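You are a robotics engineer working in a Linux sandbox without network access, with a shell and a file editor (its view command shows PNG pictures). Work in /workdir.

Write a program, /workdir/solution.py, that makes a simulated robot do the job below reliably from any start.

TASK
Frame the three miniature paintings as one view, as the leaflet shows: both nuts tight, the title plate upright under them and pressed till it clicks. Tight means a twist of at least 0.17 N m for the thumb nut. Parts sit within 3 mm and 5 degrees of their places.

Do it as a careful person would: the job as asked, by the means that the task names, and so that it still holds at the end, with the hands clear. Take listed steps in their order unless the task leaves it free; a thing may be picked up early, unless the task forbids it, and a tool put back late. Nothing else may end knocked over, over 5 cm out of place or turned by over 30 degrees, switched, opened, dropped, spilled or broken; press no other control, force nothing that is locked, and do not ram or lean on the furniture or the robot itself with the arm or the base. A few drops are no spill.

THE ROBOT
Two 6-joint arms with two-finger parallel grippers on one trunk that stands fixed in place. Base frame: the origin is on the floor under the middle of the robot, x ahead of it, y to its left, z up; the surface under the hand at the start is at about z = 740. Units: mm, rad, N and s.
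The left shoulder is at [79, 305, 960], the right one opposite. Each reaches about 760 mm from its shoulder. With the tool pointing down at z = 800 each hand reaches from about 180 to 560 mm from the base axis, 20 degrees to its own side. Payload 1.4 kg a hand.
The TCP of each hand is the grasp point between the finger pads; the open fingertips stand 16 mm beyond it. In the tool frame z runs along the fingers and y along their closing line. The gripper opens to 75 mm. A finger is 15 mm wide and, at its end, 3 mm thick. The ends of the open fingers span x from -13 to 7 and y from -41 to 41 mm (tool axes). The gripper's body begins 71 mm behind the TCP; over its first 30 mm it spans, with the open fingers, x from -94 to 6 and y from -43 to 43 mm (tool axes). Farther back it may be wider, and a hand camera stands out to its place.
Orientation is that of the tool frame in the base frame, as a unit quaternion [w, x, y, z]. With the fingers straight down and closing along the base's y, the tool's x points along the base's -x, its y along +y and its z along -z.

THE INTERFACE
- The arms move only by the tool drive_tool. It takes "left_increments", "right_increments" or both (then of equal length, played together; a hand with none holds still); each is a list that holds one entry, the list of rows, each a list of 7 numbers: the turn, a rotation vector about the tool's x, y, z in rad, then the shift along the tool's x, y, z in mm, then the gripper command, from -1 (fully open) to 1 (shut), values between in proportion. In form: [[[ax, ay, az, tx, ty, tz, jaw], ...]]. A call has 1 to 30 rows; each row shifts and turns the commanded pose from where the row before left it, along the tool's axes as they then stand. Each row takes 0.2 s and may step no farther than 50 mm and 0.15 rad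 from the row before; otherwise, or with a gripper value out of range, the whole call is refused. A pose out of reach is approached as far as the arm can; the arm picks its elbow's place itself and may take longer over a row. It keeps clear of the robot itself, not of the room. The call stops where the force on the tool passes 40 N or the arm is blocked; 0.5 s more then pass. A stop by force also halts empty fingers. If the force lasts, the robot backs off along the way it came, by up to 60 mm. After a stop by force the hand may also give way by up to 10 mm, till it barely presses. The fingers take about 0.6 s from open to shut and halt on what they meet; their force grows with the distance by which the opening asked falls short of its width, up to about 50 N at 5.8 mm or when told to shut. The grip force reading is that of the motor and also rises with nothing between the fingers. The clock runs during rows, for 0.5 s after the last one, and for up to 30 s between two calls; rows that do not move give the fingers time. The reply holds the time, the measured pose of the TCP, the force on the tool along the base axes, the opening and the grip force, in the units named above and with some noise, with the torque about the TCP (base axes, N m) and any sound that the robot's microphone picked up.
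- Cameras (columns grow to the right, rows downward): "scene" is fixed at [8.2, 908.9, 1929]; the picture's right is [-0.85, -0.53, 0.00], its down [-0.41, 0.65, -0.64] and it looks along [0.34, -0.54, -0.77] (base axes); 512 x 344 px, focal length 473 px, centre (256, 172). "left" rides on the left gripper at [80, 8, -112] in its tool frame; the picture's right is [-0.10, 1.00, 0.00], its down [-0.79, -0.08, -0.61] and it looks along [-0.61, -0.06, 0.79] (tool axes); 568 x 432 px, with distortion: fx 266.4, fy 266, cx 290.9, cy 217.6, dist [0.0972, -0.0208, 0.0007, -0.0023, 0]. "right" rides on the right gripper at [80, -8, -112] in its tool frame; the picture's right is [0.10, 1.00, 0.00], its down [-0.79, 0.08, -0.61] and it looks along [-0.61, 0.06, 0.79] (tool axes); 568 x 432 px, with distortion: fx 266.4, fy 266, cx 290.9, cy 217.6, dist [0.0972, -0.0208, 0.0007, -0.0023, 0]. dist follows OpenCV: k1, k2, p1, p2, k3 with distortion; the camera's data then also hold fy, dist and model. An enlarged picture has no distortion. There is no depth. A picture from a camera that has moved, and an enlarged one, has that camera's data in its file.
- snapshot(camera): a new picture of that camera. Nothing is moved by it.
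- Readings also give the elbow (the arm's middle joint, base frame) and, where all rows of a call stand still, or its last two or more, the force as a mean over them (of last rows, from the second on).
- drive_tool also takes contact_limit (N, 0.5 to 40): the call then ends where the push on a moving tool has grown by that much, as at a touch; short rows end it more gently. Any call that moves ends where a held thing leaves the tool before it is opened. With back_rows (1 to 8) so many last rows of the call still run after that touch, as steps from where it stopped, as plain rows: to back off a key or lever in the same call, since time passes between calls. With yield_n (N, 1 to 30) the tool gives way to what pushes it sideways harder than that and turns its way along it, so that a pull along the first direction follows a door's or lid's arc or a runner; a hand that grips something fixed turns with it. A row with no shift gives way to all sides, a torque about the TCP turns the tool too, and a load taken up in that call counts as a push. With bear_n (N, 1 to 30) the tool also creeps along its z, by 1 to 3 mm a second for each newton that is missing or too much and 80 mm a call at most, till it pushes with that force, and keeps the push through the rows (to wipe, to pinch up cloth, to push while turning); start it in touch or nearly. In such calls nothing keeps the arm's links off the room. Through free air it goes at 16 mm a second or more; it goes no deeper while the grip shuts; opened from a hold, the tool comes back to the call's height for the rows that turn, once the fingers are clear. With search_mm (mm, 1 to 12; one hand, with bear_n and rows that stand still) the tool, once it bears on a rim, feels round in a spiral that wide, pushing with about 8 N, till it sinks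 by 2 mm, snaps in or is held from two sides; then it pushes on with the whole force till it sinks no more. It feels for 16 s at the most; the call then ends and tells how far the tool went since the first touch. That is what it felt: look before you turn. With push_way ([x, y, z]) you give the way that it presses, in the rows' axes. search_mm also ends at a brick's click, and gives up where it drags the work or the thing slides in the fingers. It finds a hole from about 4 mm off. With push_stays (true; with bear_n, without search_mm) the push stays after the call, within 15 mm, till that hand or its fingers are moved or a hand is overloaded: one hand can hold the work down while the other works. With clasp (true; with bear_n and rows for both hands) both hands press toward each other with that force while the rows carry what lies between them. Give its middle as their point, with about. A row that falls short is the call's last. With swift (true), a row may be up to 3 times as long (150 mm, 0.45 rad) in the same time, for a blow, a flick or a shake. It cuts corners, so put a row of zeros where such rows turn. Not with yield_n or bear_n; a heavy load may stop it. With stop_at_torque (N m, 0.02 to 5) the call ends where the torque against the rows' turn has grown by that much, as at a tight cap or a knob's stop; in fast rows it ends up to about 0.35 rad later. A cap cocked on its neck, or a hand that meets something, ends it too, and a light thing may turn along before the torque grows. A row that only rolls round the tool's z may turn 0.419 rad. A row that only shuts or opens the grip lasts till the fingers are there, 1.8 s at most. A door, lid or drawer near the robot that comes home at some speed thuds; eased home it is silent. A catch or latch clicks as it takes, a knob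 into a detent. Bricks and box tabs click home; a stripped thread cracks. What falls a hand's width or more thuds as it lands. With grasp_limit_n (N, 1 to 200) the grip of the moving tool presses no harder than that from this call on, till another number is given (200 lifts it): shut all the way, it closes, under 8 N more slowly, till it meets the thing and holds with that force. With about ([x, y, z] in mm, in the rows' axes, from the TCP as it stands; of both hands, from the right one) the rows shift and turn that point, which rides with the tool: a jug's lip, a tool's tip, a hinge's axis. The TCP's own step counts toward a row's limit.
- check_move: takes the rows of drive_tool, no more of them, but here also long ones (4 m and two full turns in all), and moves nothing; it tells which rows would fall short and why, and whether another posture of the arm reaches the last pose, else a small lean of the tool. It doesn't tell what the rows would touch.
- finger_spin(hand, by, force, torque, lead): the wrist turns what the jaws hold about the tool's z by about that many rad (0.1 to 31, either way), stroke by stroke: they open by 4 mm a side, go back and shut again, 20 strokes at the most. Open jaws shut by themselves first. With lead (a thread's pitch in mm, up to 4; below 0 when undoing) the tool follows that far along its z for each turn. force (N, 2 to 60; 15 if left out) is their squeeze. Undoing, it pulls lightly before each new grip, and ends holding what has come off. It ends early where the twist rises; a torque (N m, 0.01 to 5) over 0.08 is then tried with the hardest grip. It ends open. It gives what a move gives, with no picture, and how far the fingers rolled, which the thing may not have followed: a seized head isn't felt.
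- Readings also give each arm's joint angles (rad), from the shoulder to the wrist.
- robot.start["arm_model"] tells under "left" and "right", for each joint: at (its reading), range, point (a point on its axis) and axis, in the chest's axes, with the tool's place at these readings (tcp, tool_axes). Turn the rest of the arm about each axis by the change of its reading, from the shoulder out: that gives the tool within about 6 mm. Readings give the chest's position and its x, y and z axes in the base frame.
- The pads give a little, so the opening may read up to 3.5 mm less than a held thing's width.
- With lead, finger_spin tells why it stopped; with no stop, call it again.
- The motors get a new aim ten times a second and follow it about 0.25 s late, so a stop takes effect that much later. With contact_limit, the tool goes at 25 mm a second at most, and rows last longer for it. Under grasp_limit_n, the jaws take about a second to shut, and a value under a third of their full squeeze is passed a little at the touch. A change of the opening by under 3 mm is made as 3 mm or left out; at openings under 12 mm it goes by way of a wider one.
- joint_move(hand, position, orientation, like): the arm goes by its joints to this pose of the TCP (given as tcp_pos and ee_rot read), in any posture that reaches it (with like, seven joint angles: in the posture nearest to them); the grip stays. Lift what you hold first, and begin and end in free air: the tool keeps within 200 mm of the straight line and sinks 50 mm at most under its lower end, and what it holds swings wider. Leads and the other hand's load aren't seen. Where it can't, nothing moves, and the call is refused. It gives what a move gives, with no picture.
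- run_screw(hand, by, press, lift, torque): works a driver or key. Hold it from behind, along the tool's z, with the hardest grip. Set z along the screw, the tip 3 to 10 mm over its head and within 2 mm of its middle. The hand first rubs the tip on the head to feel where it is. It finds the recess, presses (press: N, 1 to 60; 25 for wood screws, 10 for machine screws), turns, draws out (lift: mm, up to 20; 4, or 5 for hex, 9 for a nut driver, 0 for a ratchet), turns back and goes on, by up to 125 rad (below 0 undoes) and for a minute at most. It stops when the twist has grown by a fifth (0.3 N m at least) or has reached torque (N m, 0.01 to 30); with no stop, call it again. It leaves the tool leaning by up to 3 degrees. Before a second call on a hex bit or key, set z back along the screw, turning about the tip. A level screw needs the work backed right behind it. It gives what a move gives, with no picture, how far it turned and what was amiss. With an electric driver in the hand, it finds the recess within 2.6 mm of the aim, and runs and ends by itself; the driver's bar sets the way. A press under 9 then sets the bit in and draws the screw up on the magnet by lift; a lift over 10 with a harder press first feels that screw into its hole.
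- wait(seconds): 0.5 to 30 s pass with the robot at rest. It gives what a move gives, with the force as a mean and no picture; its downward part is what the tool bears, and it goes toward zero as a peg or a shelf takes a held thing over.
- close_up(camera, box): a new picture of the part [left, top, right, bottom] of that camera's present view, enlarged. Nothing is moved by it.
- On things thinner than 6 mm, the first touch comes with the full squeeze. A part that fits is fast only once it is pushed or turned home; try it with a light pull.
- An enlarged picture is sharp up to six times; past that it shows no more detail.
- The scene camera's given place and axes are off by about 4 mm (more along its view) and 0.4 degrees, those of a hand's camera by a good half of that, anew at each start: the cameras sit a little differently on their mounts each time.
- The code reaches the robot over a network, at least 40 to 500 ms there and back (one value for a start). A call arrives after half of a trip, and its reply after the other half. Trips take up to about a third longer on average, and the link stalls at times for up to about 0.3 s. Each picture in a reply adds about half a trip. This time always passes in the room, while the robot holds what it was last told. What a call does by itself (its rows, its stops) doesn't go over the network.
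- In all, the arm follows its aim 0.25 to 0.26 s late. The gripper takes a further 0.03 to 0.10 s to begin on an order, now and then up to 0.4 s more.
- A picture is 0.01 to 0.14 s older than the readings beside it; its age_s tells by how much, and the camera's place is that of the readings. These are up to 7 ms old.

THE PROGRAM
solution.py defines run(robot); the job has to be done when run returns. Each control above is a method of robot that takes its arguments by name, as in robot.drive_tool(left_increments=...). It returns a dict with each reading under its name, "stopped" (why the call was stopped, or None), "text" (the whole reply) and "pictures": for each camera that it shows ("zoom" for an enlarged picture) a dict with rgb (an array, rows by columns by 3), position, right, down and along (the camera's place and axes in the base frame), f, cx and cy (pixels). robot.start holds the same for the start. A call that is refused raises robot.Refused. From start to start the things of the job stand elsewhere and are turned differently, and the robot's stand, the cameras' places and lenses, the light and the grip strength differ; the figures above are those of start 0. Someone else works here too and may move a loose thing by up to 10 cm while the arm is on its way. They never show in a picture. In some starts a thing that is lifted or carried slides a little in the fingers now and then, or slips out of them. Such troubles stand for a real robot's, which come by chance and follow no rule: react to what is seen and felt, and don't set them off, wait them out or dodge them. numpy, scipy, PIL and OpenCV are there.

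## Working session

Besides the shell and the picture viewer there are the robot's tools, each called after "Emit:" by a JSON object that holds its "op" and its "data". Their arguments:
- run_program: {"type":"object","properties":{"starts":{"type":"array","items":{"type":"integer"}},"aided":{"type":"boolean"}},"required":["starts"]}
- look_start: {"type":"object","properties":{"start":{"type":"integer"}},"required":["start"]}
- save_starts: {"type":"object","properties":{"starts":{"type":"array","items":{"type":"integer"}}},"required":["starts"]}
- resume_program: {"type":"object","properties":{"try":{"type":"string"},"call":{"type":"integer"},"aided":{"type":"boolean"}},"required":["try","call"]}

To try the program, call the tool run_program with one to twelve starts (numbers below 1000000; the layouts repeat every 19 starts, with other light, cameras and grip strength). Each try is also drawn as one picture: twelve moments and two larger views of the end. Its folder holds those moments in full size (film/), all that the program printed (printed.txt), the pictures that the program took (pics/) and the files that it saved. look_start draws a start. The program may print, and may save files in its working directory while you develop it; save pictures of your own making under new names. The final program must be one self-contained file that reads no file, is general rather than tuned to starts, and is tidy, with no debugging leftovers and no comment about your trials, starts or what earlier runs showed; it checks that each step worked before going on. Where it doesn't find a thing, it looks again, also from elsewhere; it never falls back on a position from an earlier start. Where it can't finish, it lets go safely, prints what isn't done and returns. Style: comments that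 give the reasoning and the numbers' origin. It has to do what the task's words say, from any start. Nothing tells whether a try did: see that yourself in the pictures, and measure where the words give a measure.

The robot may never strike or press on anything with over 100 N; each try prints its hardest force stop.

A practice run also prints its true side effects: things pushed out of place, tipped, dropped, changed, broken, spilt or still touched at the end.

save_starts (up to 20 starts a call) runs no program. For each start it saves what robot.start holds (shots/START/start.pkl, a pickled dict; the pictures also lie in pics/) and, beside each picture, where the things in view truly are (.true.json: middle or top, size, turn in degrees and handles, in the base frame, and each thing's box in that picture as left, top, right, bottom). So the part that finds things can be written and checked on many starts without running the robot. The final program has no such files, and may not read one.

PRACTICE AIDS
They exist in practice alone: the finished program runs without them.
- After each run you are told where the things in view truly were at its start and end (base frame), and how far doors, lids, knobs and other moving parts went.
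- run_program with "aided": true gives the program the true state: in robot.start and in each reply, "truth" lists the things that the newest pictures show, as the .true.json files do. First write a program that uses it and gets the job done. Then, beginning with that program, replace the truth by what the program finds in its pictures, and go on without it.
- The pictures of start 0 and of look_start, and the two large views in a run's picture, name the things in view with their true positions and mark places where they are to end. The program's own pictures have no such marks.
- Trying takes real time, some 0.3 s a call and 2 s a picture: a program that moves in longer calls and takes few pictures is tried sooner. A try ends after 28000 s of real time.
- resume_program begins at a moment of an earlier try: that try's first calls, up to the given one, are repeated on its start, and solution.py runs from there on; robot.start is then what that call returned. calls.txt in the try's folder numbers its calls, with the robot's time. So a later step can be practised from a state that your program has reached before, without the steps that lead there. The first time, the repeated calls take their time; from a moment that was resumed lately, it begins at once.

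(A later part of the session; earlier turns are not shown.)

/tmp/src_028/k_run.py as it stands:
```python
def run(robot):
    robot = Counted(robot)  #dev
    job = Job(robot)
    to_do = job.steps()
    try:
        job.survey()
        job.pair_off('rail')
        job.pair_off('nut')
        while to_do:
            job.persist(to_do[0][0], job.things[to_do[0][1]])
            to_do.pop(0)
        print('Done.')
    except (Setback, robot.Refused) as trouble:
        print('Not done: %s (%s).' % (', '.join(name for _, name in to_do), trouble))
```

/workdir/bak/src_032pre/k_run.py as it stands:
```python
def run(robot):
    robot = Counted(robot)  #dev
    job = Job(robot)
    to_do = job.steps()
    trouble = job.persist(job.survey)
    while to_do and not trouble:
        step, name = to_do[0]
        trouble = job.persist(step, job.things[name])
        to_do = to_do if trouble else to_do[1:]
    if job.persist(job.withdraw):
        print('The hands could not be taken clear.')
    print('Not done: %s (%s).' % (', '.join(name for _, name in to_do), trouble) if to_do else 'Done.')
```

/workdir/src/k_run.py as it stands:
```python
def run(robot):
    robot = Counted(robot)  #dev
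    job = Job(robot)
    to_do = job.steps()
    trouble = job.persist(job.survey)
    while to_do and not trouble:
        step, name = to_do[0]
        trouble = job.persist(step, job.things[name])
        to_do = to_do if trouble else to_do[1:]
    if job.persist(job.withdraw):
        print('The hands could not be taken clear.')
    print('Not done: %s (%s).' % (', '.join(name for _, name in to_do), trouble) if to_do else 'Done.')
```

```bash
cd /workdir; cat src/j_job.py src/k_run.py | head -c 29000
```

```text
# ---------------------------------------------------------------------------------------------
# The job.

CARRY = STUD_TOP + 14  # the height of a load's underside on its way: over the studs, and no more
IN_HAND = np.array([3, 3, 0.8, 0.02, 0.03, 0.12])  # how far a load may be off in the pads' plane, across it, and in turn
# The twist to be read on a tight nut: 0.17 N m is asked, friction reads as 0.1, and the reading scatters by 0.06.
TIGHT = 0.4


class Job(Bench):

    # ----- moving a thing over the table

    def approach(self, arm, thing, grasp, opening):
        """Hovers over a thing and takes its pose anew. False if it does not lie as was thought."""
        lowest = apply(thing.pose @ grasp, hand_points(opening)[0])[:, 2].min()
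        height = apply(thing.pose, thing.shape.corners)[:, 2].max() + 22 - lowest
        thing.failures.append((arm, thing.pose @ grasp))  # until the hand has got there
        self.travel(arm, arm.within_reach(shift(z=height) @ thing.pose @ grasp), opening)
        fit, view = self.look(arm, thing, 9)
        fresh, thing.just_found = thing.just_found, False
        if fit.score > 0.2 or not fresh:  # else this is a poor place to look from
            thing.failures.pop()
        # Not all of a long rail is in view, so one that has been moved at all may have been moved far.
        moved = thing.grip is LONG_GRIP and length(((fit.pose - thing.pose) @ grasp @ PAD)[:2, 3]) > 5
        if fit.score <= (0.2 if fresh else 0.3) or (moved and not fresh):
            self.seek(thing, thing.pose[:3, 3])
            return False
        inverted = uprightness([view], thing, fit.pose) < -0.1
        thing.pose = fit.pose @ HALF_TURN if inverted else fit.pose
        return not inverted

    def drag(self, thing, move):
        arm, way = move.arm, (move.to - thing.pose)[:3, 3]
        say('DRAG', thing.name, arm.name, '%.1f' % move.cost, way)  #dev
        if not self.approach(arm, thing, move.grasp, 0):
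            return
        hook = thing.pose @ move.grasp
        arm.arrive(shift(z=14) @ hook, (2, 4), tries=3)
        # The arm gives 6 mm to the newton out there. A shallow hook needs 3 N to hold, a deep one less.
        depth = apply(thing.pose, thing.shape.high)[2] - apply(hook, hand_points(0)[0])[:, 2].min()
        hook = shift(z=-np.clip(26 - 1.5 * depth, 10, 22)) @ hook
        arm.glide(hook, shift(*(way + 8 * unit(way))) @ hook, speed=8)
        arm.glide(shift(z=70) @ arm.target, speed=25)
        self.seek(thing, thing.pose[:3, 3] + way)

    @staticmethod
    def holds(arm):
        """The pads give, so the opening reads up to 3.5 mm less than the width; a rail on its side is 2 mm narrower."""
        return arm.load is not None and arm.jaw < 1 and -6 < arm.opening - arm.load[0].grip.width < 4

    def check_hold(self, arm):
        if not self.holds(arm):
            raise Setback('the %s slipped out' % arm.load[0].name)

    def pick(self, thing, move):
        """Takes a thing up. False if it does not lie as was thought."""
        arm = move.arm
        if not self.approach(arm, thing, move.grasp, thing.grip.open):
            return False
        pose = shift(z=-0.7 * min(thing.misses, 3)) @ thing.pose @ move.grasp
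        square = squared(thing, move.grasp)
        arm.arrive(shift(*thing.shape.high[2] * way_up(thing.pose @ square)) @ pose, (1.8, 2), tries=3)
        arm.glide(pose, speed=6)
        aside, up = arm.miss(pose, [PAD[:3, 3]])
        height = 1.0 if thing.grip in PLATE_GRIPS else 1.6  # the plate is but 4 mm thick
        if abs(up[0]) > height or aside > 3:
            arm.arrive(pose, (2.5, height))
        arm.grip(0, grasp_limit_n=200)
        # The fingers centre the thing and square it; along and up, it sits as the hand came to rest.
        off = apply(inv(thing.pose) @ arm.pose @ PAD, (0, 0, 0)) - apply(move.grasp @ PAD, (0, 0, 0))
        slanted = shift(*(off - square[:3, 1] * (off @ square[:3, 1]))) @ move.grasp
        arm.taken = squared(thing, slanted), slanted
        arm.load = thing, arm.taken[0]
        say('gripped', thing.name, arm.opening, off)  #dev
        if not self.holds(arm):
            arm.load = None
            thing.misses += 1
            thing.failures.append((arm, pose))
            if thing.misses % 2 == 0:  # it may not lie as it seems; the plate may have been knocked off its rest
                if thing.shape is PLATE_ON_REST and thing.misses > 2:
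                    thing.shape, self.rest = PLATE, thing.pose
                thing.pose, thing.last_seen = None, thing.pose[:3, 3]
            raise Setback('the fingers missed the %s' % thing.name)
        thing.misses = 0
        if thing.shape is PLATE_ON_REST:
            thing.shape, self.rest = PLATE, thing.pose
        under = apply(thing.pose, thing.shape.points)[:, 2].min()
        arm.glide(shift(z=25) @ pose, arm.within_reach(shift(z=max(CARRY - under, 30)) @ pose), speed=20)
        self.check_hold(arm)
        self.inspect(arm)
        return True

    def carry(self, arm, pose):
        self.travel(arm, arm.within_reach(pose @ arm.load[1]))
        self.check_hold(arm)

    def release(self, arm, rise):
        thing, grasp = arm.load
        thing.pose, arm.load = arm.pose @ inv(grasp), None
        if abs(arm.pose[2, 1]) > 0.5:  # the hand lies on its side, and draws its lower finger out from under the thing
            arm.grip(arm.opening + 8)
            arm.glide(shift(*30 * way_up(arm.pose)) @ arm.pose, speed=5)
        else:
            arm.grip(thing.grip.open)
        arm.glide(shift(z=20) @ arm.pose, arm.within_reach(shift(z=rise) @ arm.pose), speed=15)

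    def set_down(self, arm, pose):
        """Sets the load on the table. One that is left to fall over has to be looked at anew."""
        thing, grasp = arm.load
        self.carry(arm, shift(z=45) @ pose)
        arm.arrive(shift(z=10) @ pose @ grasp, (3, 3), tries=2)
        arm.glide(shift(z=-4) @ pose @ grasp, speed=5)
        arm.relax()
        self.check_hold(arm)
        self.release(arm, 45)
        thing.last_seen = thing.pose[:3, 3]
        steady = abs(tilt(pose) - thing.grip.lays[0] * DEG) < DEG
        thing.pose = shift(z=pose[2, 3] - thing.pose[2, 3]) @ level_frame(thing.pose) @ inv(level_frame(pose)) @ pose if steady else None

    def set_aside(self, arm):
        """Lays the load on the table, where it can be looked at and taken anew."""
        thing, grasp = arm.load
        thing.pose = arm.pose @ inv(grasp)
        move = plan(self.arms, thing, self.obstacles(thing), arm)
        if move.arm is None:
            raise Setback('no room to lay the %s down' % thing.name)
        self.set_down(arm, move.to)
        thing.pose = None

    def bring(self, arm, goal):
        """Carries the load over its place. Returns the pose in which to put it in, as it lies in the fingers."""
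        thing, grasp = arm.load
        if thing.shape is not NUT:
            cost, goals = endings(arm, thing, grasp[None], self.obstacles(thing))
            goal = goals[0] if np.isfinite(cost[0]) else goal
        if arm.room(goal @ grasp) < 0 and thing.grip is not PLATE_GRIP:
            raise Setback('the %s lies badly in the fingers' % thing.name)
        self.carry(arm, shift(z=max(thing.grip.entry + 14, CARRY - 12 - goal[2, 3])) @ goal)
        return goal

    def fetch(self, thing):
        """Gets a thing into a hand that can put it in, over its place. Returns the arm and the pose to put it in."""
        for arm in filter(self.holds, self.arms):  # left from a setback
            if thing.grip is PLATE_GRIP:  # it would topple if it were set down
                return arm, self.bring(arm, thing.goal)
            self.set_aside(arm)
        for _ in range(12):
            if thing.pose is None:
                self.seek(thing, thing.last_seen)
            thing.pose, bodies = levelled(thing.pose), self.obstacles(thing)
            move = plan(self.arms, thing, bodies)
            say('PLAN', thing.name, move.arm and (move.arm.name, move.final, '%.1f' % move.cost, pp(move.grasp), pp(move.to)))  #dev
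            # Drawing the plate near would take its rest along, so that is the last resort.
            awkward = move.taking > (1e9 if thing.grip is PLATE_GRIP else 3.5) and abs(thing.pose[2, 3]) + tilt(thing.pose) < 1e-6
            pull = plan_drag(self.arms, thing, bodies) if awkward else Move()
            if pull.cost < move.taking:
                self.drag(thing, pull)
            elif move.arm is None:
                around, thing.pose = thing.pose[:3, 3], None
                thing.last_seen = around
                raise Setback('the %s cannot be gripped where it lies' % thing.name)
            elif self.pick(thing, move):
                if move.final:
                    return move.arm, self.bring(move.arm, move.to)
                self.set_down(move.arm, move.to)
        raise Setback('the %s could not be brought within reach' % thing.name)

    # ----- seeing where the load is

    def sight(self, arm):
        """A picture whose camera is placed by the frame as far as it is built."""
        view, placed = arm.snapshot(), [t for t in self.things.values() if t.placed]
        if arm.load:
            arm.load[0].pose = arm.pose @ inv(arm.load[1])
        frame = Shape(BOARD.solids + [Solid(apply(t.pose, s.points), s.paint) for t in placed for s in t.shape.solids])
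        fits = [refine([view], frame, HERE, [2.5] * 3 + [0.01] * 3, self.bodies(*placed)[1:], arm.pose, reaches=reaches, gap=5)
                for reaches in ((9, 6, 4, 3), (4, 3))]
        # The arm's model is good to a few mm, so a fit that is far from it has taken one edge for another.
        moved = [length(((fit.pose - HERE) @ arm.pose)[:3, 3]) for fit in fits]
        fit, moved = max(zip(fits, moved), key=lambda v: v[0].support * np.exp(-(v[1] / 12) ** 2))
        show_fit(fit, 'board')  #dev
        say('board %.2f %d' % (fit.score, fit.support), pp(inv(arm.pose) @ fit.pose @ arm.pose), [int(f.support) for f in fits])  #dev
        if fit.score > 0.3 and fit.support > 25 and moved < 7:
            arm.learn(view, fit, arm.pose)
            view.pose = inv(fit.pose) @ view.pose
        view.tool = view.pose @ inv(arm.camera_in_tool())
        return view

    def inspect(self, arm):
        """Sees how the load lies in the fingers: as it was taken, or else as it has slid since."""
        thing, grasp = arm.load
        spots = apply(inv(grasp), skin(thing.shape))
        spots = spots[length(spots) < 100]
        view = arm.close_up(apply(arm.pose, np.vstack([spots + 6, spots - 6])))
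        tool, others, small = arm.pose, self.bodies(thing), thing.grip in SMALL
        pivot = tool @ PAD @ turn(0, np.pi / 2)
        # A small part shows too little to tell its tilt, but the pads have squared it.
        guesses = [(arm.taken[0], 4, IN_HAND * ([1, 1, 0.5, 0.3, 0.3, 0.3] if small else 1))]
        canted = abs(arm.taken[0] - arm.taken[1])[:3, :3].max() > 0.05
        guesses += [(arm.taken[1], 4, 3 * IN_HAND)] * int(canted) + [(grasp, 4, 3 * IN_HAND), (grasp, 14, 3 * IN_HAND)]
        fit, chosen = Fit(None), 0
        for k, (guess, slack, spread) in enumerate(guesses):
            other = fit_near(view, thing.shape, tool @ inv(guess), others, slack, spread, pivot)
            if other.support > (1.25 if small else 1.1) * fit.support:
                fit, chosen = other, k
            if fit.score > 0.7 and k >= canted:
                break
        show_fit(fit, 'held ' + thing.name)  #dev
        say('held %.2f %d' % (fit.score, fit.support), chosen, fit.pose is not None and pp(arm.taken[0] @ inv(tool) @ fit.pose))  #dev
        if fit.score < 0.2:
            raise Setback('the %s was not seen in the fingers' % thing.name)
        if thing.grip is PLATE_GRIP and chosen == 0:  # its distance from the camera is better known than seen
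            seen, known = (apply(T, 20 * UP) for T in (fit.pose, tool @ inv(arm.taken[0])))
            fit.pose = slid(fit.pose, view.pose[:3, 3], seen, (known - seen)[2])
        arm.load = thing, inv(fit.pose) @ tool

    def measure(self, arm, goal):
        """Returns the pose, as the arm reckons it, at which the tool would have the load at its goal."""
        self.check_hold(arm)
        self.inspect(arm)
        view = self.sight(arm)
        say('to goal', pp(inv(goal) @ view.tool @ inv(arm.load[1])))  #dev
        return arm.pose @ inv(view.tool) @ goal @ arm.load[1]

    def gauge(self, arm, goal):
        """Stands the plate on the rail, beside its holes. Its height is then known, and with that how deep
        it lies in the fingers; the camera looks aslant, so an error in that is one sideways, too."""
        plate = arm.load[0]
        stand = shift(7 * np.sign(arm.base[0, 3]), 0, plate.grip.entry) @ goal
        tool = self.measure(arm, stand)
        arm.arrive(shift(z=6) @ tool, (2, 3), tries=2)
        arm.glide(shift(z=-3) @ tool, speed=3)
        arm.push(shift(z=arm.height(tool)) @ tool, 2)
        self.check_hold(arm)
        self.inspect(arm)
        view = self.sight(arm)
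        seen = view.tool @ inv(arm.load[1])
        rise = np.clip((apply(stand, 10 * UP) - apply(seen, 10 * UP))[2], -4, 4)
        grasp = inv(slid(seen, view.pose[:3, 3], apply(seen, 20 * UP), rise)) @ view.tool
        arm.load, arm.taken = (plate, grasp), (grasp, grasp)
        below = 16 - apply(grasp, np.concatenate(finger_hulls(arm.opening)[:2]))[:, 2].min()
        say('gauge', '%.1f below %.1f' % (rise, below), pp(inv(stand) @ seen), truth_of('title'))  #dev
        arm.relax()
        if below > 3:  # the fingertips would meet the rail before the pins are half in
            self.release(arm, 40)
            raise Setback('the plate lay too deep in the fingers')
        arm.glide(shift(z=10) @ tool, speed=8)

    # ----- putting a thing in its place

    @staticmethod
    def guides(arm):
        """The points of the load that meet its guides, in the tool's frame."""
        return apply(inv(arm.load[1]), [(x, 0, 0) for x in arm.load[0].grip.guides])

    def line_up(self, arm, goal):
        """Brings the load to just over what guides it. Returns the tool's pose for the seat."""
        grip = arm.load[0].grip
        over, near = shift(z=grip.entry + 3), 1.3 if grip is PAINTING_GRIP else 0.9
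        for look in range(4):
            seat = self.measure(arm, goal)
            aside, up = arm.miss(over @ seat, self.guides(arm))
            if look and aside < near + 0.25 * look and abs(up).max() < 3:
                break
            arm.arrive(over @ seat, (near, 1.8), self.guides(arm), 3)
        if arm.miss(over @ seat, self.guides(arm))[0] > 8:
            arm.load[0].failures.append((arm, seat))
            raise Setback('the %s cannot be brought over its place' % arm.load[0].name)
        return seat

    @staticmethod
    def sink(arm, seat):
        """Lets the load down in steps, feeling for the way where it sticks. Returns the height that is left."""
        entry = arm.load[0].grip.entry
        reached = entry + 3
        while reached > 2.5:
            before, level = reached, max(reached - 9, 0)
            arm.glide(shift(z=level) @ seat, speed=3)
            reached = arm.height(seat)
            say('level %.1f' % level, apply(arm.pose, PAD[:3, 3]) - apply(seat, PAD[:3, 3]), force(arm))  #dev
            if reached > level + 2:  # once on its guides it cannot stray, so it is swayed harder
                arm.push(shift(z=reached - 1) @ seat, 2.5, sway=4 if reached > entry - 4 else 8)
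                reached = arm.height(seat)
                say('swayed', apply(arm.pose, PAD[:3, 3]) - apply(seat, PAD[:3, 3]), force(arm))  #dev
            if reached > before - 3:
                return reached
        arm.push(seat, 3)
        return arm.height(seat)

    def lower(self, arm, goal):
        """Lowers the load onto its guides and down to its seat."""
        thing = arm.load[0]
        entry, each = thing.grip.entry, 3 if thing.grip in SMALL else 1
        # A long rail that is held tipped binds on its dowels; it slides home once it is let go.
        enough = entry - 7 if thing.grip is LONG_GRIP and tilt(goal) > 5 * DEG else min(entry / 2, 5)
        stale = True
        for attempt in range(4 * each):
            if stale or attempt % each == 0:
                if thing.grip in PLATE_GRIPS:
                    self.gauge(arm, goal)
                seat = aim = self.line_up(arm, goal)
            if attempt:  # the place may have been seen wrong, so further tries are spread round it
                aim = turn(2, GOLDEN_ANGLE * attempt)[:3, 0] * min(0.9 * attempt ** 0.5, 3)
                aim = shift(*aim) @ seat
                arm.arrive(shift(z=entry + 3) @ aim, (1, 1.8), self.guides(arm), 2)
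            felt = self.sink(arm, aim)
            arm.relax()
            self.check_hold(arm)
            stale = felt < enough + 2
            say('felt %.1f' % felt, attempt, truth_on_board(thing))  #dev
            if stale:
                seen = self.measure(arm, goal)
                ends = arm.miss(seen, self.guides(arm))[1]
                say('heights %.1f' % arm.height(seen), ends, truth_on_board(thing))  #dev
                if (felt + arm.height(seen)) / 2 < enough and np.ptp(ends) < 15:
                    return
            arm.glide(shift(z=entry + 6) @ aim, speed=8)
        thing.failures.append((arm, seat))
        raise Setback('the %s would not go on' % thing.name)

    def seated(self, arm, thing, rise=0.0):
        """Looks whether a thing that was let go lies in its place: that must explain the pictures about as well
        as any pose near it. If not, it is given the pose that does, or none."""
        goal, grip, views = shift(z=rise) @ thing.goal, thing.grip, []
        ends = np.array([(x, 0, 0) for x in grip.guides], float)
        for look in range(2):
            thing.pose, thing.last_seen = goal, goal[:3, 3]
            views.append(self.sight(arm))
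            others, spin = self.bodies(thing), 1 / max(grip.guides[-1], 30)
            flat = refine(views, thing.shape, goal, [1.5, 1.5, 0.3, 0.003, 0.003, spin], others, reaches=(8, 5, 3))
            loose = [4, 4, 8, 0.1, 0.1, 4 * spin]
            starts = [flat.pose, shift(z=grip.entry) @ goal, fit_near(views[-1], thing.shape, goal, others, 10, loose).pose]
            starts += [goal @ shift(z=grip.entry / 2) @ turn(1, k * grip.entry * spin / 2) for k in (-1, 1)]
            free = max((refine(views, thing.shape, goal, loose, others, start=s, reaches=(8, 5, 3)) for s in starts),
                       key=lambda f: f.support)
            share = flat.support / max(free.support, 1e-9)
            off, free_off = (length(apply(fit.pose, ends) - apply(goal, ends)).max() for fit in (flat, free))
            show_fit(flat, 'seated ' + thing.name)  #dev
            say('SEATED', thing.name, '%.2f %d share %.2f off %.1f' % (flat.score, flat.support, share, off), pp(inv(goal) @ flat.pose), pp(inv(goal) @ free.pose), truth_on_board(thing))  #dev
            # One picture cannot tell a thing that is too high from one that is too near, and a long rail fills two.
            if look or (share > 0.9 and flat.score > 0.45 and off < grip.play - 0.6 and grip is not LONG_GRIP):
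                break
            points = apply(goal, skin(thing.shape))
            far = length(points - arm.pose[:3, 3])
            pose = vantage(arm, points[far >= np.median(far)] if grip is LONG_GRIP else points, self.obstacles(), unlike=views)
            if pose is None:
                break
            self.travel(arm, pose, 75)
        say('upright', uprightness(views, thing, flat.pose))  #dev
        if (share > 0.8 or free_off < 3.5) and flat.score > 0.25 and off < grip.play:
            return True
        thing.pose = shift(z=max(goal[2, 3] - free.pose[2, 3], 0)) @ free.pose if free.score > 0.3 else None
        return False

    def dropped_in(self, thing):
        """Looks whether a thing that was lost over its place lies there."""
        if thing.pose is not None or length((thing.last_seen - thing.goal[:3, 3])[:2]) > 30:
            return False
        arm, around = self.nearest_arm(thing.goal[:3, 3]), thing.last_seen
        pose = vantage(arm, apply(thing.goal, skin(thing.shape)), self.obstacles())
        if pose is not None:
            self.travel(arm, pose, 75)
            if self.seated(arm, thing):
                return True
        thing.pose, thing.last_seen = None, around
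        return False

    def put_in(self, thing):
        if not self.dropped_in(thing):
            arm, goal = self.fetch(thing)
            self.lower(arm, goal)
            self.release(arm, 40)
            if not self.seated(arm, thing):
                thing.pose = None
                raise Setback('the %s does not lie right' % thing.name)
        thing.placed = True

    # ----- the nuts

    @staticmethod
    def twist_on(arm):
        """The clockwise twist on the hand (N m): the mean of the reading and of the roll joint's wind-up."""
        wound = (arm.q - inverse(inv(arm.foot) @ arm.aim)[0])[5] * STIFFNESS[5]
        return (arm.reply[arm.name + '_moment'][2] + wound) / 2

    def tighten(self, arm, axis, grasp, angle, limit):
        """Turns on in steps of 3 degrees, each some 0.05 N m. Returns the greatest twist."""
        arm.grip(0, grasp_limit_n=200)
        twists = [0.0]
        for angle in np.arange(angle + 3 * DEG, limit, 3 * DEG)[:12]:
            arm.steer(axis @ turn(2, -angle) @ grasp)
            twists.append(self.twist_on(arm))
            if twists[-1] > TIGHT or (len(twists) > 4 and twists[-1] < TIGHT / 2):
                break
        say('tighten', np.array(twists), arm.opening)  #dev
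        return max(twists)

    def stroke(self, arm, nut, axis, grasp, span):
        """Turns the nut in the fingers clockwise. True once it is tight."""
        angles = np.linspace(0, span, int(span / 0.25) + 2)[1:]
        stopped = arm.steer(axis @ turn(2, -angles) @ grasp, swift=True, stop_at_torque=0.12)
        angle = wrap(-heading(inv(axis) @ arm.pose @ inv(grasp)) - span / 2) + span / 2
        say('stroke %.0f %.2f' % (angle / DEG, self.twist_on(arm)), arm.opening, stopped, nut_truth())  #dev
        if not 20 < arm.opening < 27:
            raise Setback('the fingers came off the %s' % nut.name)
        nut.turned += angle
        return (stopped or self.twist_on(arm) > TIGHT / 2) and self.tighten(arm, axis, grasp, angle, span + 4 * DEG) > TIGHT

    def run_down(self, arm, nut):
        """Screws a nut on its stud down, stroke by stroke, until it is tight."""
        _, grasp, start, span = strokes(arm, nut, self.obstacles(nut))[0]
        over, first = shift(z=22), start @ grasp
        for _ in range(int(2 * np.pi * (THREAD / PITCH + 4) / span) + 3):
            # The hand goes back above the nut: it wanders by 5 mm on the way, and could catch on the rail.
            arm.grip(nut.grip.open)
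            angle = wrap(-heading(inv(start) @ arm.pose @ inv(grasp)) - span / 2) + span / 2
            back = over @ start @ turn(2, -np.linspace(angle, 0, int(abs(angle) / 0.33) + 2)) @ grasp
            arm.steer(np.concatenate([back[:1], back, shift(z=np.array([22, 14, 8, 4, 0])) @ first]), swift=True)
            aside, up = arm.miss(first, [PAD[:3, 3]])
            say('back', apply(arm.pose, PAD[:3, 3]) - apply(first, PAD[:3, 3]))  #dev
            if aside > 2.5 or abs(up[0]) > 2.5:
                arm.arrive(first, (2, 2))
            arm.grip(0, grasp_limit_n=35)
            if self.stroke(arm, nut, shift(z=-2) @ start, grasp, span):
                return
        raise Setback('the %s does not get tight' % nut.name)

    def start_thread(self, nut):
        """Sets a nut on its stud and gives it a first turn before letting go. Returns the arm."""
        arm, goal = self.fetch(nut)
        self.lower(arm, goal)
        span = min(strokes(arm, nut, self.obstacles(nut)), key=lambda way: abs(way[1][2, 0] - arm.taken[0][2, 0]))[3]
        arm.grip(0, grasp_limit_n=35)
        nut.pose, nut.turned, arm.load = nut.goal, 0.0, None
        self.stroke(arm, nut, shift(z=-5) @ goal, inv(goal) @ arm.pose, span)
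        return arm

    def return_to(self, nut):
        """Goes back to a nut that was set on its stud. Returns the arm.
        Lifting one that is on would lift the board, so it is taken anew only if it is seen elsewhere."""
        arm = min(self.arms, key=lambda a: (strokes(a, nut, self.obstacles(nut)) + [[np.inf]])[0][0])
        _, grasp, start, _ = strokes(arm, nut, self.obstacles(nut))[0]
        over = arm.within_reach(shift(z=35) @ start @ grasp)
        self.travel(arm, over, nut.grip.open)
        if not self.seated(arm, nut, max(THREAD - PITCH * nut.turned / (2 * np.pi), 0)):
            if nut.pose is None:
                self.seek(nut, nut.last_seen)
            if length((nut.pose - nut.goal)[:2, 3]) > 8:
                nut.turned = None
                return self.start_thread(nut)
        nut.pose = nut.goal
        self.travel(arm, over, nut.grip.open)
        return arm

    def screw_on(self, nut):
        arm = self.start_thread(nut) if nut.turned is None else self.return_to(nut)
        self.run_down(arm, nut)
        say('turns', nut.turned / 2 / np.pi, nut_truth())  #dev
        arm.relax()
        arm.grip(nut.grip.open)
        arm.glide(shift(z=20) @ arm.pose, arm.within_reach(shift(z=40) @ arm.pose), speed=15)
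        if not self.seated(arm, nut):
            raise Setback('the %s does not lie right' % nut.name)
        nut.placed = True

    # ----- the plate

    def press(self, plate):
        """Presses the plate home with the shut fingertips, harder each time, till it is heard to snap."""
        plate.grip = PLATE_GRIP
        G, cost = grasps(plate, True)
        tips = np.array([(x, 0, 16) for x in FINGER[0][1:3]])
        ends = apply(G, tips)
        # A leaning hand touches with one corner of its tips; that goes on the plate's middle,
        # which stands 1.3 mm proud until it has snapped.
        share = np.clip(0.5 + (ends[:, 0, 2] - ends[:, 1, 2]) / 3, 0, 1)[:, None]
        points = tips[0] + share * (tips[1] - tips[0])
        tools = plate.goal @ shift(*(21.3 * UP - ends[:, 0] - share * (ends[:, 1] - ends[:, 0])).T) @ G
        costs = np.array([cost + ease(arm, tools, 0, self.obstacles(plate)) + plate.grudge(arm, tools) for arm in self.arms])
        side, k = np.unravel_index(costs.argmin(), costs.shape)
        arm, tool, point = self.arms[side], tools[k], points[k]
        plate.failures.append((arm, tool))  # a second try is made in another way
        self.travel(arm, arm.within_reach(shift(z=25) @ tool), 0)
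        self.sight(arm)
        arm.arrive(shift(z=5) @ tool, (1.2, 2), [point])
        arm.glide(shift(z=-3) @ tool, speed=3)
        heard = False
        for force_n in 5, 10, 14, 18, 22, 26, 30:
            aside, up = arm.miss(tool, [point])
            # If it stands this high under a light push, its pins are not in their holes.
            if aside > 5 or (force_n == 10 and up[0] > 2.5) or arm.push(shift(z=up[0]) @ tool, force_n, point):
                break
            say('press', force_n, apply(arm.pose, point) - apply(tool, point), force(arm), truth_of('title'))  #dev
            if heard:  # that was one more, in case only one pin had gone home
                break
            heard = arm.heard_snap
        arm.relax()
        arm.glide(shift(z=20) @ arm.pose, arm.within_reach(shift(z=45) @ arm.pose), speed=15)
        arm.grip(plate.grip.open + 20)
        return arm

    def fit_plate(self, plate):
        if not plate.placed:
            for arm in self.arms:
                arm.heard_snap = False
            self.put_in(plate)
        arm = self.press(plate)
        if not any(a.heard_snap for a in self.arms):
            plate.placed = self.seated(arm, plate)
            plate.pose = plate.goal if plate.placed else None
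            raise Setback('the plate did not click in')

    # ----- the whole

    def recover(self):
        """Takes the hands up from what they touch. A load that is still held stays in the fingers."""
        for arm in self.arms:
            if not arm.parked:
                arm.relax()
                if arm.load and not self.holds(arm):
                    (thing, grasp), arm.load = arm.load, None
                    thing.pose, thing.last_seen = None, (arm.pose @ inv(grasp))[:3, 3]
                if not arm.load:
                    arm.grip(min(arm.opening + 12, 75))
                arm.glide(arm.within_reach(shift(z=max(CARRY + 25 - arm.pose[2, 3], 5)) @ arm.pose))

    def persist(self, step, *things):
        """Does a step, with new tries after a setback. Returns what stood in its way at last, or None."""
        for _ in range(7):
            try:
                if self.trouble:
                    self.recover()
                self.trouble = None
                return step(*things)
           
```

```bash
cd /workdir; cat src/j_job.py src/k_run.py | tail -c +29001; cat dev/hooks.py exp/drop.py exp/all.py
```

```text
 except Exception as setback:  # a refused call, or a fit that breaks down on an odd picture, is one too
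                say('SETBACK', setback, '' if isinstance(setback, Setback) else __import__('traceback').format_exc())  #dev
                save_state(self, 'setback')  #dev
                print('Setback: %s.' % setback)
                self.trouble = setback
                self.setbacks += 1
        return self.trouble

    def withdraw(self):
        """Lays down whatever is still held, and takes both hands away."""
        for arm in filter(self.holds, self.arms):
            self.set_aside(arm)
        for arm in self.arms:
            self.park(arm)

    def steps(self):
        """The leaflet's steps, in its order."""
        names = 'yellow painting', 'blue painting', 'green painting', 'plain rail', 'marked rail', 'left rail', 'right rail'
        return [(self.put_in, name) for name in names] + [(self.screw_on, 'left nut'), (self.screw_on, 'right nut'), (self.fit_plate, 'plate')]
def run(robot):
    robot = Counted(robot)  #dev
    job = Job(robot)
    to_do = job.steps()
    trouble = job.persist(job.survey)
    while to_do and not trouble:
        step, name = to_do[0]
        trouble = job.persist(step, job.things[name])
        to_do = to_do if trouble else to_do[1:]
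    if job.persist(job.withdraw):
        print('The hands could not be taken clear.')
    print('Not done: %s (%s).' % (', '.join(name for _, name in to_do), trouble) if to_do else 'Done.')
# ---- development hooks
import pickle,time,os
np.set_printoptions(precision=2,suppress=True,linewidth=170)
DEV=dict(views=[],calls=[],t0=time.time(),n=0)
def say(*a):
    if os.getcwd()=='/workdir': return
    with open('log.txt','a') as f: print('%4.0f #%d'%(time.time()-DEV['t0'],DEV['n']),*a,file=f)
def note_view(v):
    v.number=DEV['n']
    if os.getcwd()=='/workdir': return
    pic=dict(v.picture,rgb=cv2.imencode('.png',np.asarray(v.picture['rgb']),[cv2.IMWRITE_PNG_COMPRESSION,1])[1])
    with open('views.pkl','ab') as f: pickle.dump(dict(n=DEV['n'],hand=v.arm.name,q=v.q,opening=v.opening,picture=pic,errors=v.arm.errors.copy(),stand=v.arm.stand,green=v.arm.table_green,load=v.arm.load and (v.arm.load[0].name,v.arm.load[1]),taken=v.arm.taken),f)
def note_call(arm,rows,options):
    DEV['calls'].append(dict(n=DEV['n'],hand=arm.name,rows=rows,options=options,aim=arm.aim,q=arm.q,reply={k:v for k,v in arm.reply.items() if k not in('pictures','truth')}))
    if arm.reply['stopped']: say('STOP',arm.name,arm.reply['stopped'])
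    snd=[l for l in arm.reply['text'].split('\n') if not l.startswith(('left_','right_','time','chest','left joints allow','right joints allow'))]
    if snd: say('TEXT',snd)
class Counted:
    def __init__(s,r): s._r=r; s.start=r.start; s.Refused=r.Refused; DEV['truth']=r.start.get('truth')
    def __getattr__(s,k):
        def f(**a):
            DEV['n']+=1; r=getattr(s._r,k)(**a)
            if r.get('truth'): DEV['truth']=r['truth']
            return r
        return f
def dev_save(robot,**extra):
    pickle.dump(dict(start=robot.start,views=DEV['views'],calls=DEV['calls'],**extra),open('log.pkl','wb'))
def draw(fit,scale=1):
    ims=[];k=0
    for o in fit.outlines:
        im=cv2.resize(np.asarray(o.view.picture['rgb'])[...,::-1].copy(),None,fx=scale,fy=scale,interpolation=cv2.INTER_CUBIC)
        uv=o.view.project(apply(fit.pose,o.points))
        for p in uv:
            h=fit.hits[k];k+=1
            cv2.circle(im,tuple(int(round(((x+.5)*scale-.5)*16)) for x in p),16,(255,0,255) if h>.25 else (0,0,255),-1,cv2.LINE_AA,4)
        ims.append(im)
    return ims
def show_fit(fit,tag):
    if os.getcwd()=='/workdir': return
    os.makedirs('fits',exist_ok=True)
    for i,im in enumerate(draw(fit)):
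        cv2.putText(im,'%s %.2f %d'%(tag,fit.score,fit.support),(4,424),0,.5,(0,255,255),1)
        cv2.imwrite('fits/%03d_%s%s.jpg'%(DEV['n'],tag.replace(' ','_'),i or ''),im)
def pp(T): return '[%.1f %.1f %.1f | %.1f %.1f %.1f]'%(*T[:3,3],*(Rotation.from_matrix(T[:3,:3]).as_euler('xyz')/DEG))
class FakeRobot:
    def __init__(s,start): s.start=start
def replay(run):
    d=f'/workdir/runs/{run}/'
    L=pickle.load(open(d+'log.pkl','rb')) if os.path.exists(d+'log.pkl') else dict(start=pickle.load(open(d+'start.pkl','rb')))
    if os.path.exists(d+'views.pkl'):
        L['views']=[]; f=open(d+'views.pkl','rb')
        while f.peek(1): L['views'].append(pickle.load(f))
    return L,{h:Arm(FakeRobot(L['start']),h) for h in('left','right')}
def review(arms,rec,own=False,masked=True):
    a=arms[rec['hand']]; a.opening=rec['opening']
    if own: a.errors=rec['errors'].copy(); a.stand=rec['stand']; a.table_green=rec.get('green',a.table_green)
    pic=rec['picture']
    if np.ndim(pic['rgb'])<3: pic=dict(pic,rgb=cv2.imdecode(pic['rgb'],1))
    v=a.view(pic,masked); v.number=rec['n']; return v
import json,io
def save_state(b,tag):
    os.makedirs('state',exist_ok=True)
    S=dict(leaflet=b.leaflet,things={n:{k:v for k,v in t.__dict__.items() if k not in('shape','grip','failures')} for n,t in b.things.items()},n=DEV['n'],
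           failures={n:[(a.name,T) for a,T in t.failures] for n,t in b.things.items()},
           arms=[dict({k:v for k,v in a.__dict__.items() if k not in('robot','lens','reply','load')},held=a.load and (a.load[0].name,a.load[1])) for a in b.arms],rest=b.rest,setbacks=b.setbacks)
    pickle.dump(S,open('state/%03d_%s.pkl'%(DEV['n'],tag.replace(' ','_')),'wb')); say('STATE',tag)
def load_state(cls,robot,path):
    S=pickle.load(open(path,'rb')); run=os.path.dirname(os.path.dirname(path))
    live=robot.start; robot.start=pickle.load(open(run+'/start.pkl','rb')); b=cls(robot); pickle.dump(robot.start,open('start.pkl','wb')); b.leaflet=S['leaflet']; DEV['n']=S['n']
    if 'rest' in S['things']:
        T=S['things'].pop('rest')['pose']; S['things']['plate']['pose']=T@HALF_TURN if T[0,0]<0 else T
    b.rest=S.get('rest'); b.setbacks=S.get('setbacks',0)
    for n,d in S['things'].items(): b.things[n].__dict__.update({k:v for k,v in d.items() if k not in('goal','alike','size','colours')})
    if b.rest is not None: b.things['plate'].shape=PLATE
    for a,d in zip(b.arms,S['arms']):
        a.__dict__.update(d)
        if d.get('held'): a.load=b.things[d['held'][0]],d['held'][1]
    for t in b.things.values(): t.failures=[(b.arms[h=='right'],T) for h,T in S.get('failures',{}).get(t.name,[])]
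    return b
def begin(cls,robot):
    "resumes from the state named in dev/resume.txt if the robot's clock has run"
    robot=Counted(robot)
    if robot.start.get('time',1)!=0 or 'arm_model' not in robot.start: return load_state(cls,robot,open('/workdir/dev/resume.txt').read().strip()),True
    pickle.dump(robot.start,open('start.pkl','wb')); return cls(robot),False
def dump(): pickle.dump(dict(start=pickle.load(open('start.pkl','rb')),views=DEV['views'],calls=DEV['calls']),open('log.pkl','wb'))
def force(a): return np.array(a.reply[a.name+'_force'])
def nut_truth(): return [(t['centre'],t['yaw'],t['tilt']) for t in DEV.get('truth') or [] if 'nut' in t['name'] and t['centre'][2]>770]
def truth_of(*tag): return [(t['name'],t['centre'],t['yaw'],t['tilt']) for t in DEV.get('truth') or [] if any(k in t['name'] for k in tag)]
def truth_on_board(thing):
    "true offset from the goal, board frame"
    L=DEV.get('truth') or []
    DEV['board']=next((t for t in L if 'board' in t['name']),DEV.get('board'))
    if not DEV['board']: return ''
    key=thing.name.split()[-1]; key={'rail':'long' if thing.grip is LONG_GRIP else 'short'}.get(key,key)
    c=DEV['board']['centre']; due=apply(thing.goal,(thing.shape.low+thing.shape.high)/2)
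    off=[(np.array([c[1]-t['centre'][1],t['centre'][0]-c[0],t['centre'][2]-740])-due,t) for t in L if key in t['name']]
    if not off: return ''
    o,t=min(off,key=lambda v:length(v[0])); return 'TRUE %s yaw %s tilt %s'%(o.round(1),t['yaw'],t['tilt'])
def crops(fit,size=300,pad=12):
    out=[];k=0
    for o in fit.outlines:
        uv=o.view.project(apply(fit.pose,o.points)); c=(uv.min(0)+uv.max(0))/2; r=np.ptp(uv,axis=0).max()/2+pad; s=size/2/r
        A=np.array([[s,0,size/2-s*c[0]],[0,s,size/2-s*c[1]]]); im=cv2.warpAffine(np.asarray(o.view.picture['rgb'])[...,::-1].copy(),A,(size,size),flags=cv2.INTER_CUBIC)
        for p in uv:
            cv2.circle(im,tuple(int(round(x*16)) for x in A@[*p,1]),24,(255,0,255) if fit.hits[k]>.25 else (0,0,255),-1,cv2.LINE_AA,4); k+=1
        cv2.putText(im,'#%d %.2f %d'%(o.view.number,fit.score,fit.support),(4,size-6),0,.5,(0,255,255),1)
        out.append(im)
    return out
def tile(ims,cols,out='/tmp/m.png'):
    ims=list(ims)+[0*ims[0]]*(-len(ims)%cols); cv2.imwrite(out,np.vstack([np.hstack(ims[i:i+cols]) for i in range(0,len(ims),cols)]))
def note_try(thing,fits,worth,weight): DEV.setdefault('tries',[]).append((worth,weight,fits))
def note_examine(thing,views,T,eye,others):
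    DEV['tries']=[]
    if os.getcwd()=='/workdir': return
    names={id(v):k for k,v in list(globals().items())+[('P'+k,v) for k,v in PAINTINGS.items()] if isinstance(v,Shape)}
    with open('exams.pkl','ab') as f: pickle.dump(dict(n=DEV['n'],thing=thing.name,shape=names[id(thing.shape)],views=[v.number for v in views],T=T,eye=eye,others=[(names[id(s)],M) for s,M in others],truth=DEV.get('truth'),board=DEV.get('board')),f)
def show_lie(thing,fit):
    if fit.pose is None: return say('LIE none')
    say('LIE',thing.name,'%.2f'%fit.score,pp(fit.pose),'tilt %.0f'%(tilt(fit.pose)/DEG),truth_near(thing,fit.pose),' '.join('%.1f(%.2f,%.0f)'%(w,k,tilt(f[0].pose)/DEG) for w,k,f in sorted(DEV['tries'],key=lambda v:-v[0])[:5]))
    if os.getcwd()=='/workdir': return
    os.makedirs('fits',exist_ok=True); ims=[im for f in fit.fits for im in crops(f,400,25)]
    if ims: cv2.imwrite('fits/%03d_lie_%s.jpg'%(DEV['n'],thing.name.replace(' ','_')),np.hstack(ims))
def truth_near(thing,T,L=None,board=None):
    L=L or DEV.get('truth') or []
    DEV['board']=board or next((t for t in L if 'board' in t['name']),DEV.get('board'))
    if not DEV['board']: return ''
    key=thing.name.split()[-1]; key={'rail':'long' if thing.grip is LONG_GRIP else 'short','plate':'title'}.get(key,key)
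    c=DEV['board']['centre']; due=apply(T,(thing.shape.low+thing.shape.high)/2)
    off=[(np.array([c[1]-t['centre'][1],t['centre'][0]-c[0],t['centre'][2]-740])-due,t) for t in L if key in t['name']]
    if not off: return 'TRUE ?'
    o,t=min(off,key=lambda v:length(v[0])); return 'TRUE %s yaw %s tilt %s'%(o.round(0),(t['yaw']+90+180)%360-180,t['tilt'])
START=int(os.getcwd().split('start')[-1].split('_')[0]) if 'start' in os.getcwd() else 0
RNG=np.random.default_rng(START)
def let_fall(b,thing,mode):
    "takes the thing as for the assembly and lets it fall somewhere"
    arm,goal=b.fetch(thing); G=arm.load[1]; B=b.obstacles(thing)
    where=RNG.choice(['board','table','thing'],p=[.4,.4,.2])
    for k in range(4000):
        if k==2000: where='table'
        if where=='board': xy=RNG.uniform([-170,-90],[170,60])
        elif where=='thing': xy=RNG.choice([T[:2,3] for s,T in b.bodies(thing)[2:]])+RNG.normal(0,20,2)
        else: xy=RNG.uniform([-380,-230],[380,40])
        a={0:RNG.normal(0,8),1:RNG.uniform(50,75),2:RNG.uniform(100,125)}[mode]*DEG*RNG.choice([-1,1])*(1-k/8000)
        T=shift(*xy)@turn(2,RNG.uniform(0,6.3))@tipped(thing,G,a); T=shift(z=CARRY-RNG.uniform(0,12))@T
        if arm.room(T@G)>15 and hand_clearance((T@G)[None],75,B)[0]>8 and clearance(apply(T,skin(thing.shape))[None],0,B)[0]>5 and (where!='table' or clearance(apply(level_frame(T)@shift(z=-CARRY),skin(thing.shape))[None],0,B,False)[0]>15): break
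    b.carry(arm,T); say('DROP',thing.name,mode,where,pp(T)); arm.grip(75); arm.robot.wait(seconds=1); b.trouble='dropped'
def take(b,thing):
    arm,goal=b.fetch(thing); b.measure(arm,goal); say('RECOVERED',thing.name,truth_on_board(thing))
def set_aside_all(b):
    for a in filter(b.holds,b.arms): b.set_aside(a)
def job(b,todo):
    for item in todo:
        name,*modes=item; t=b.things[name]; say('=====',name)
        for mode in modes:
            if mode=='put':
                if t.shape is NUT:
                    trouble=b.persist(b.start_thread,t)
                    for a in b.arms:
                        if not a.parked: a.relax(); a.grip(40); a.glide(shift(z=40)@a.pose)
                    t.placed=True; t.pose=shift(z=5)@t.goal
                else: trouble=b.persist(b.fit_plate if name=='plate' else b.put_in,t)
            elif mode=='take': trouble=b.persist(take,b,t) or b.persist(set_aside_all,b) or b.persist(b.seek,t,t.last_seen)
            else: trouble=b.persist(let_fall,b,t,mode); b.trouble='dropped'
            say('RESULT',name,mode,trouble or 'ok'); save_state(b,name)
            if trouble: return
def run(robot):
    b,resumed=begin(Job,robot)
    try:
        if not resumed: b.persist(b.survey); save_state(b,'survey')
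        elif any(a.load for a in b.arms): b.trouble='resumed'
        job(b,eval(open('/workdir/dev/todo.txt').read())[START])
        b.persist(b.withdraw)
    finally: dump(); save_state(b,'end')
def run(robot):
    b,resumed=begin(Job,robot)
    trouble=None
    try:
        if not resumed: trouble=b.persist(b.survey); save_state(b,'survey')
        elif any(a.load for a in b.arms) or 'setback' in open('/workdir/dev/resume.txt').read(): b.trouble='resumed'
        for step,n in b.steps():
            t=b.things[n]
            if trouble or (t.placed and n!='plate') or n in SKIP: continue
            say('=====',n); trouble=b.persist(step,t); save_state(b,n)
        b.persist(b.withdraw)
        say('GAVE UP %s'%trouble if trouble else 'DONE'); print('GAVE UP %s'%trouble if trouble else 'Done.')
    finally: dump(); save_state(b,'end')
SKIP=()
```

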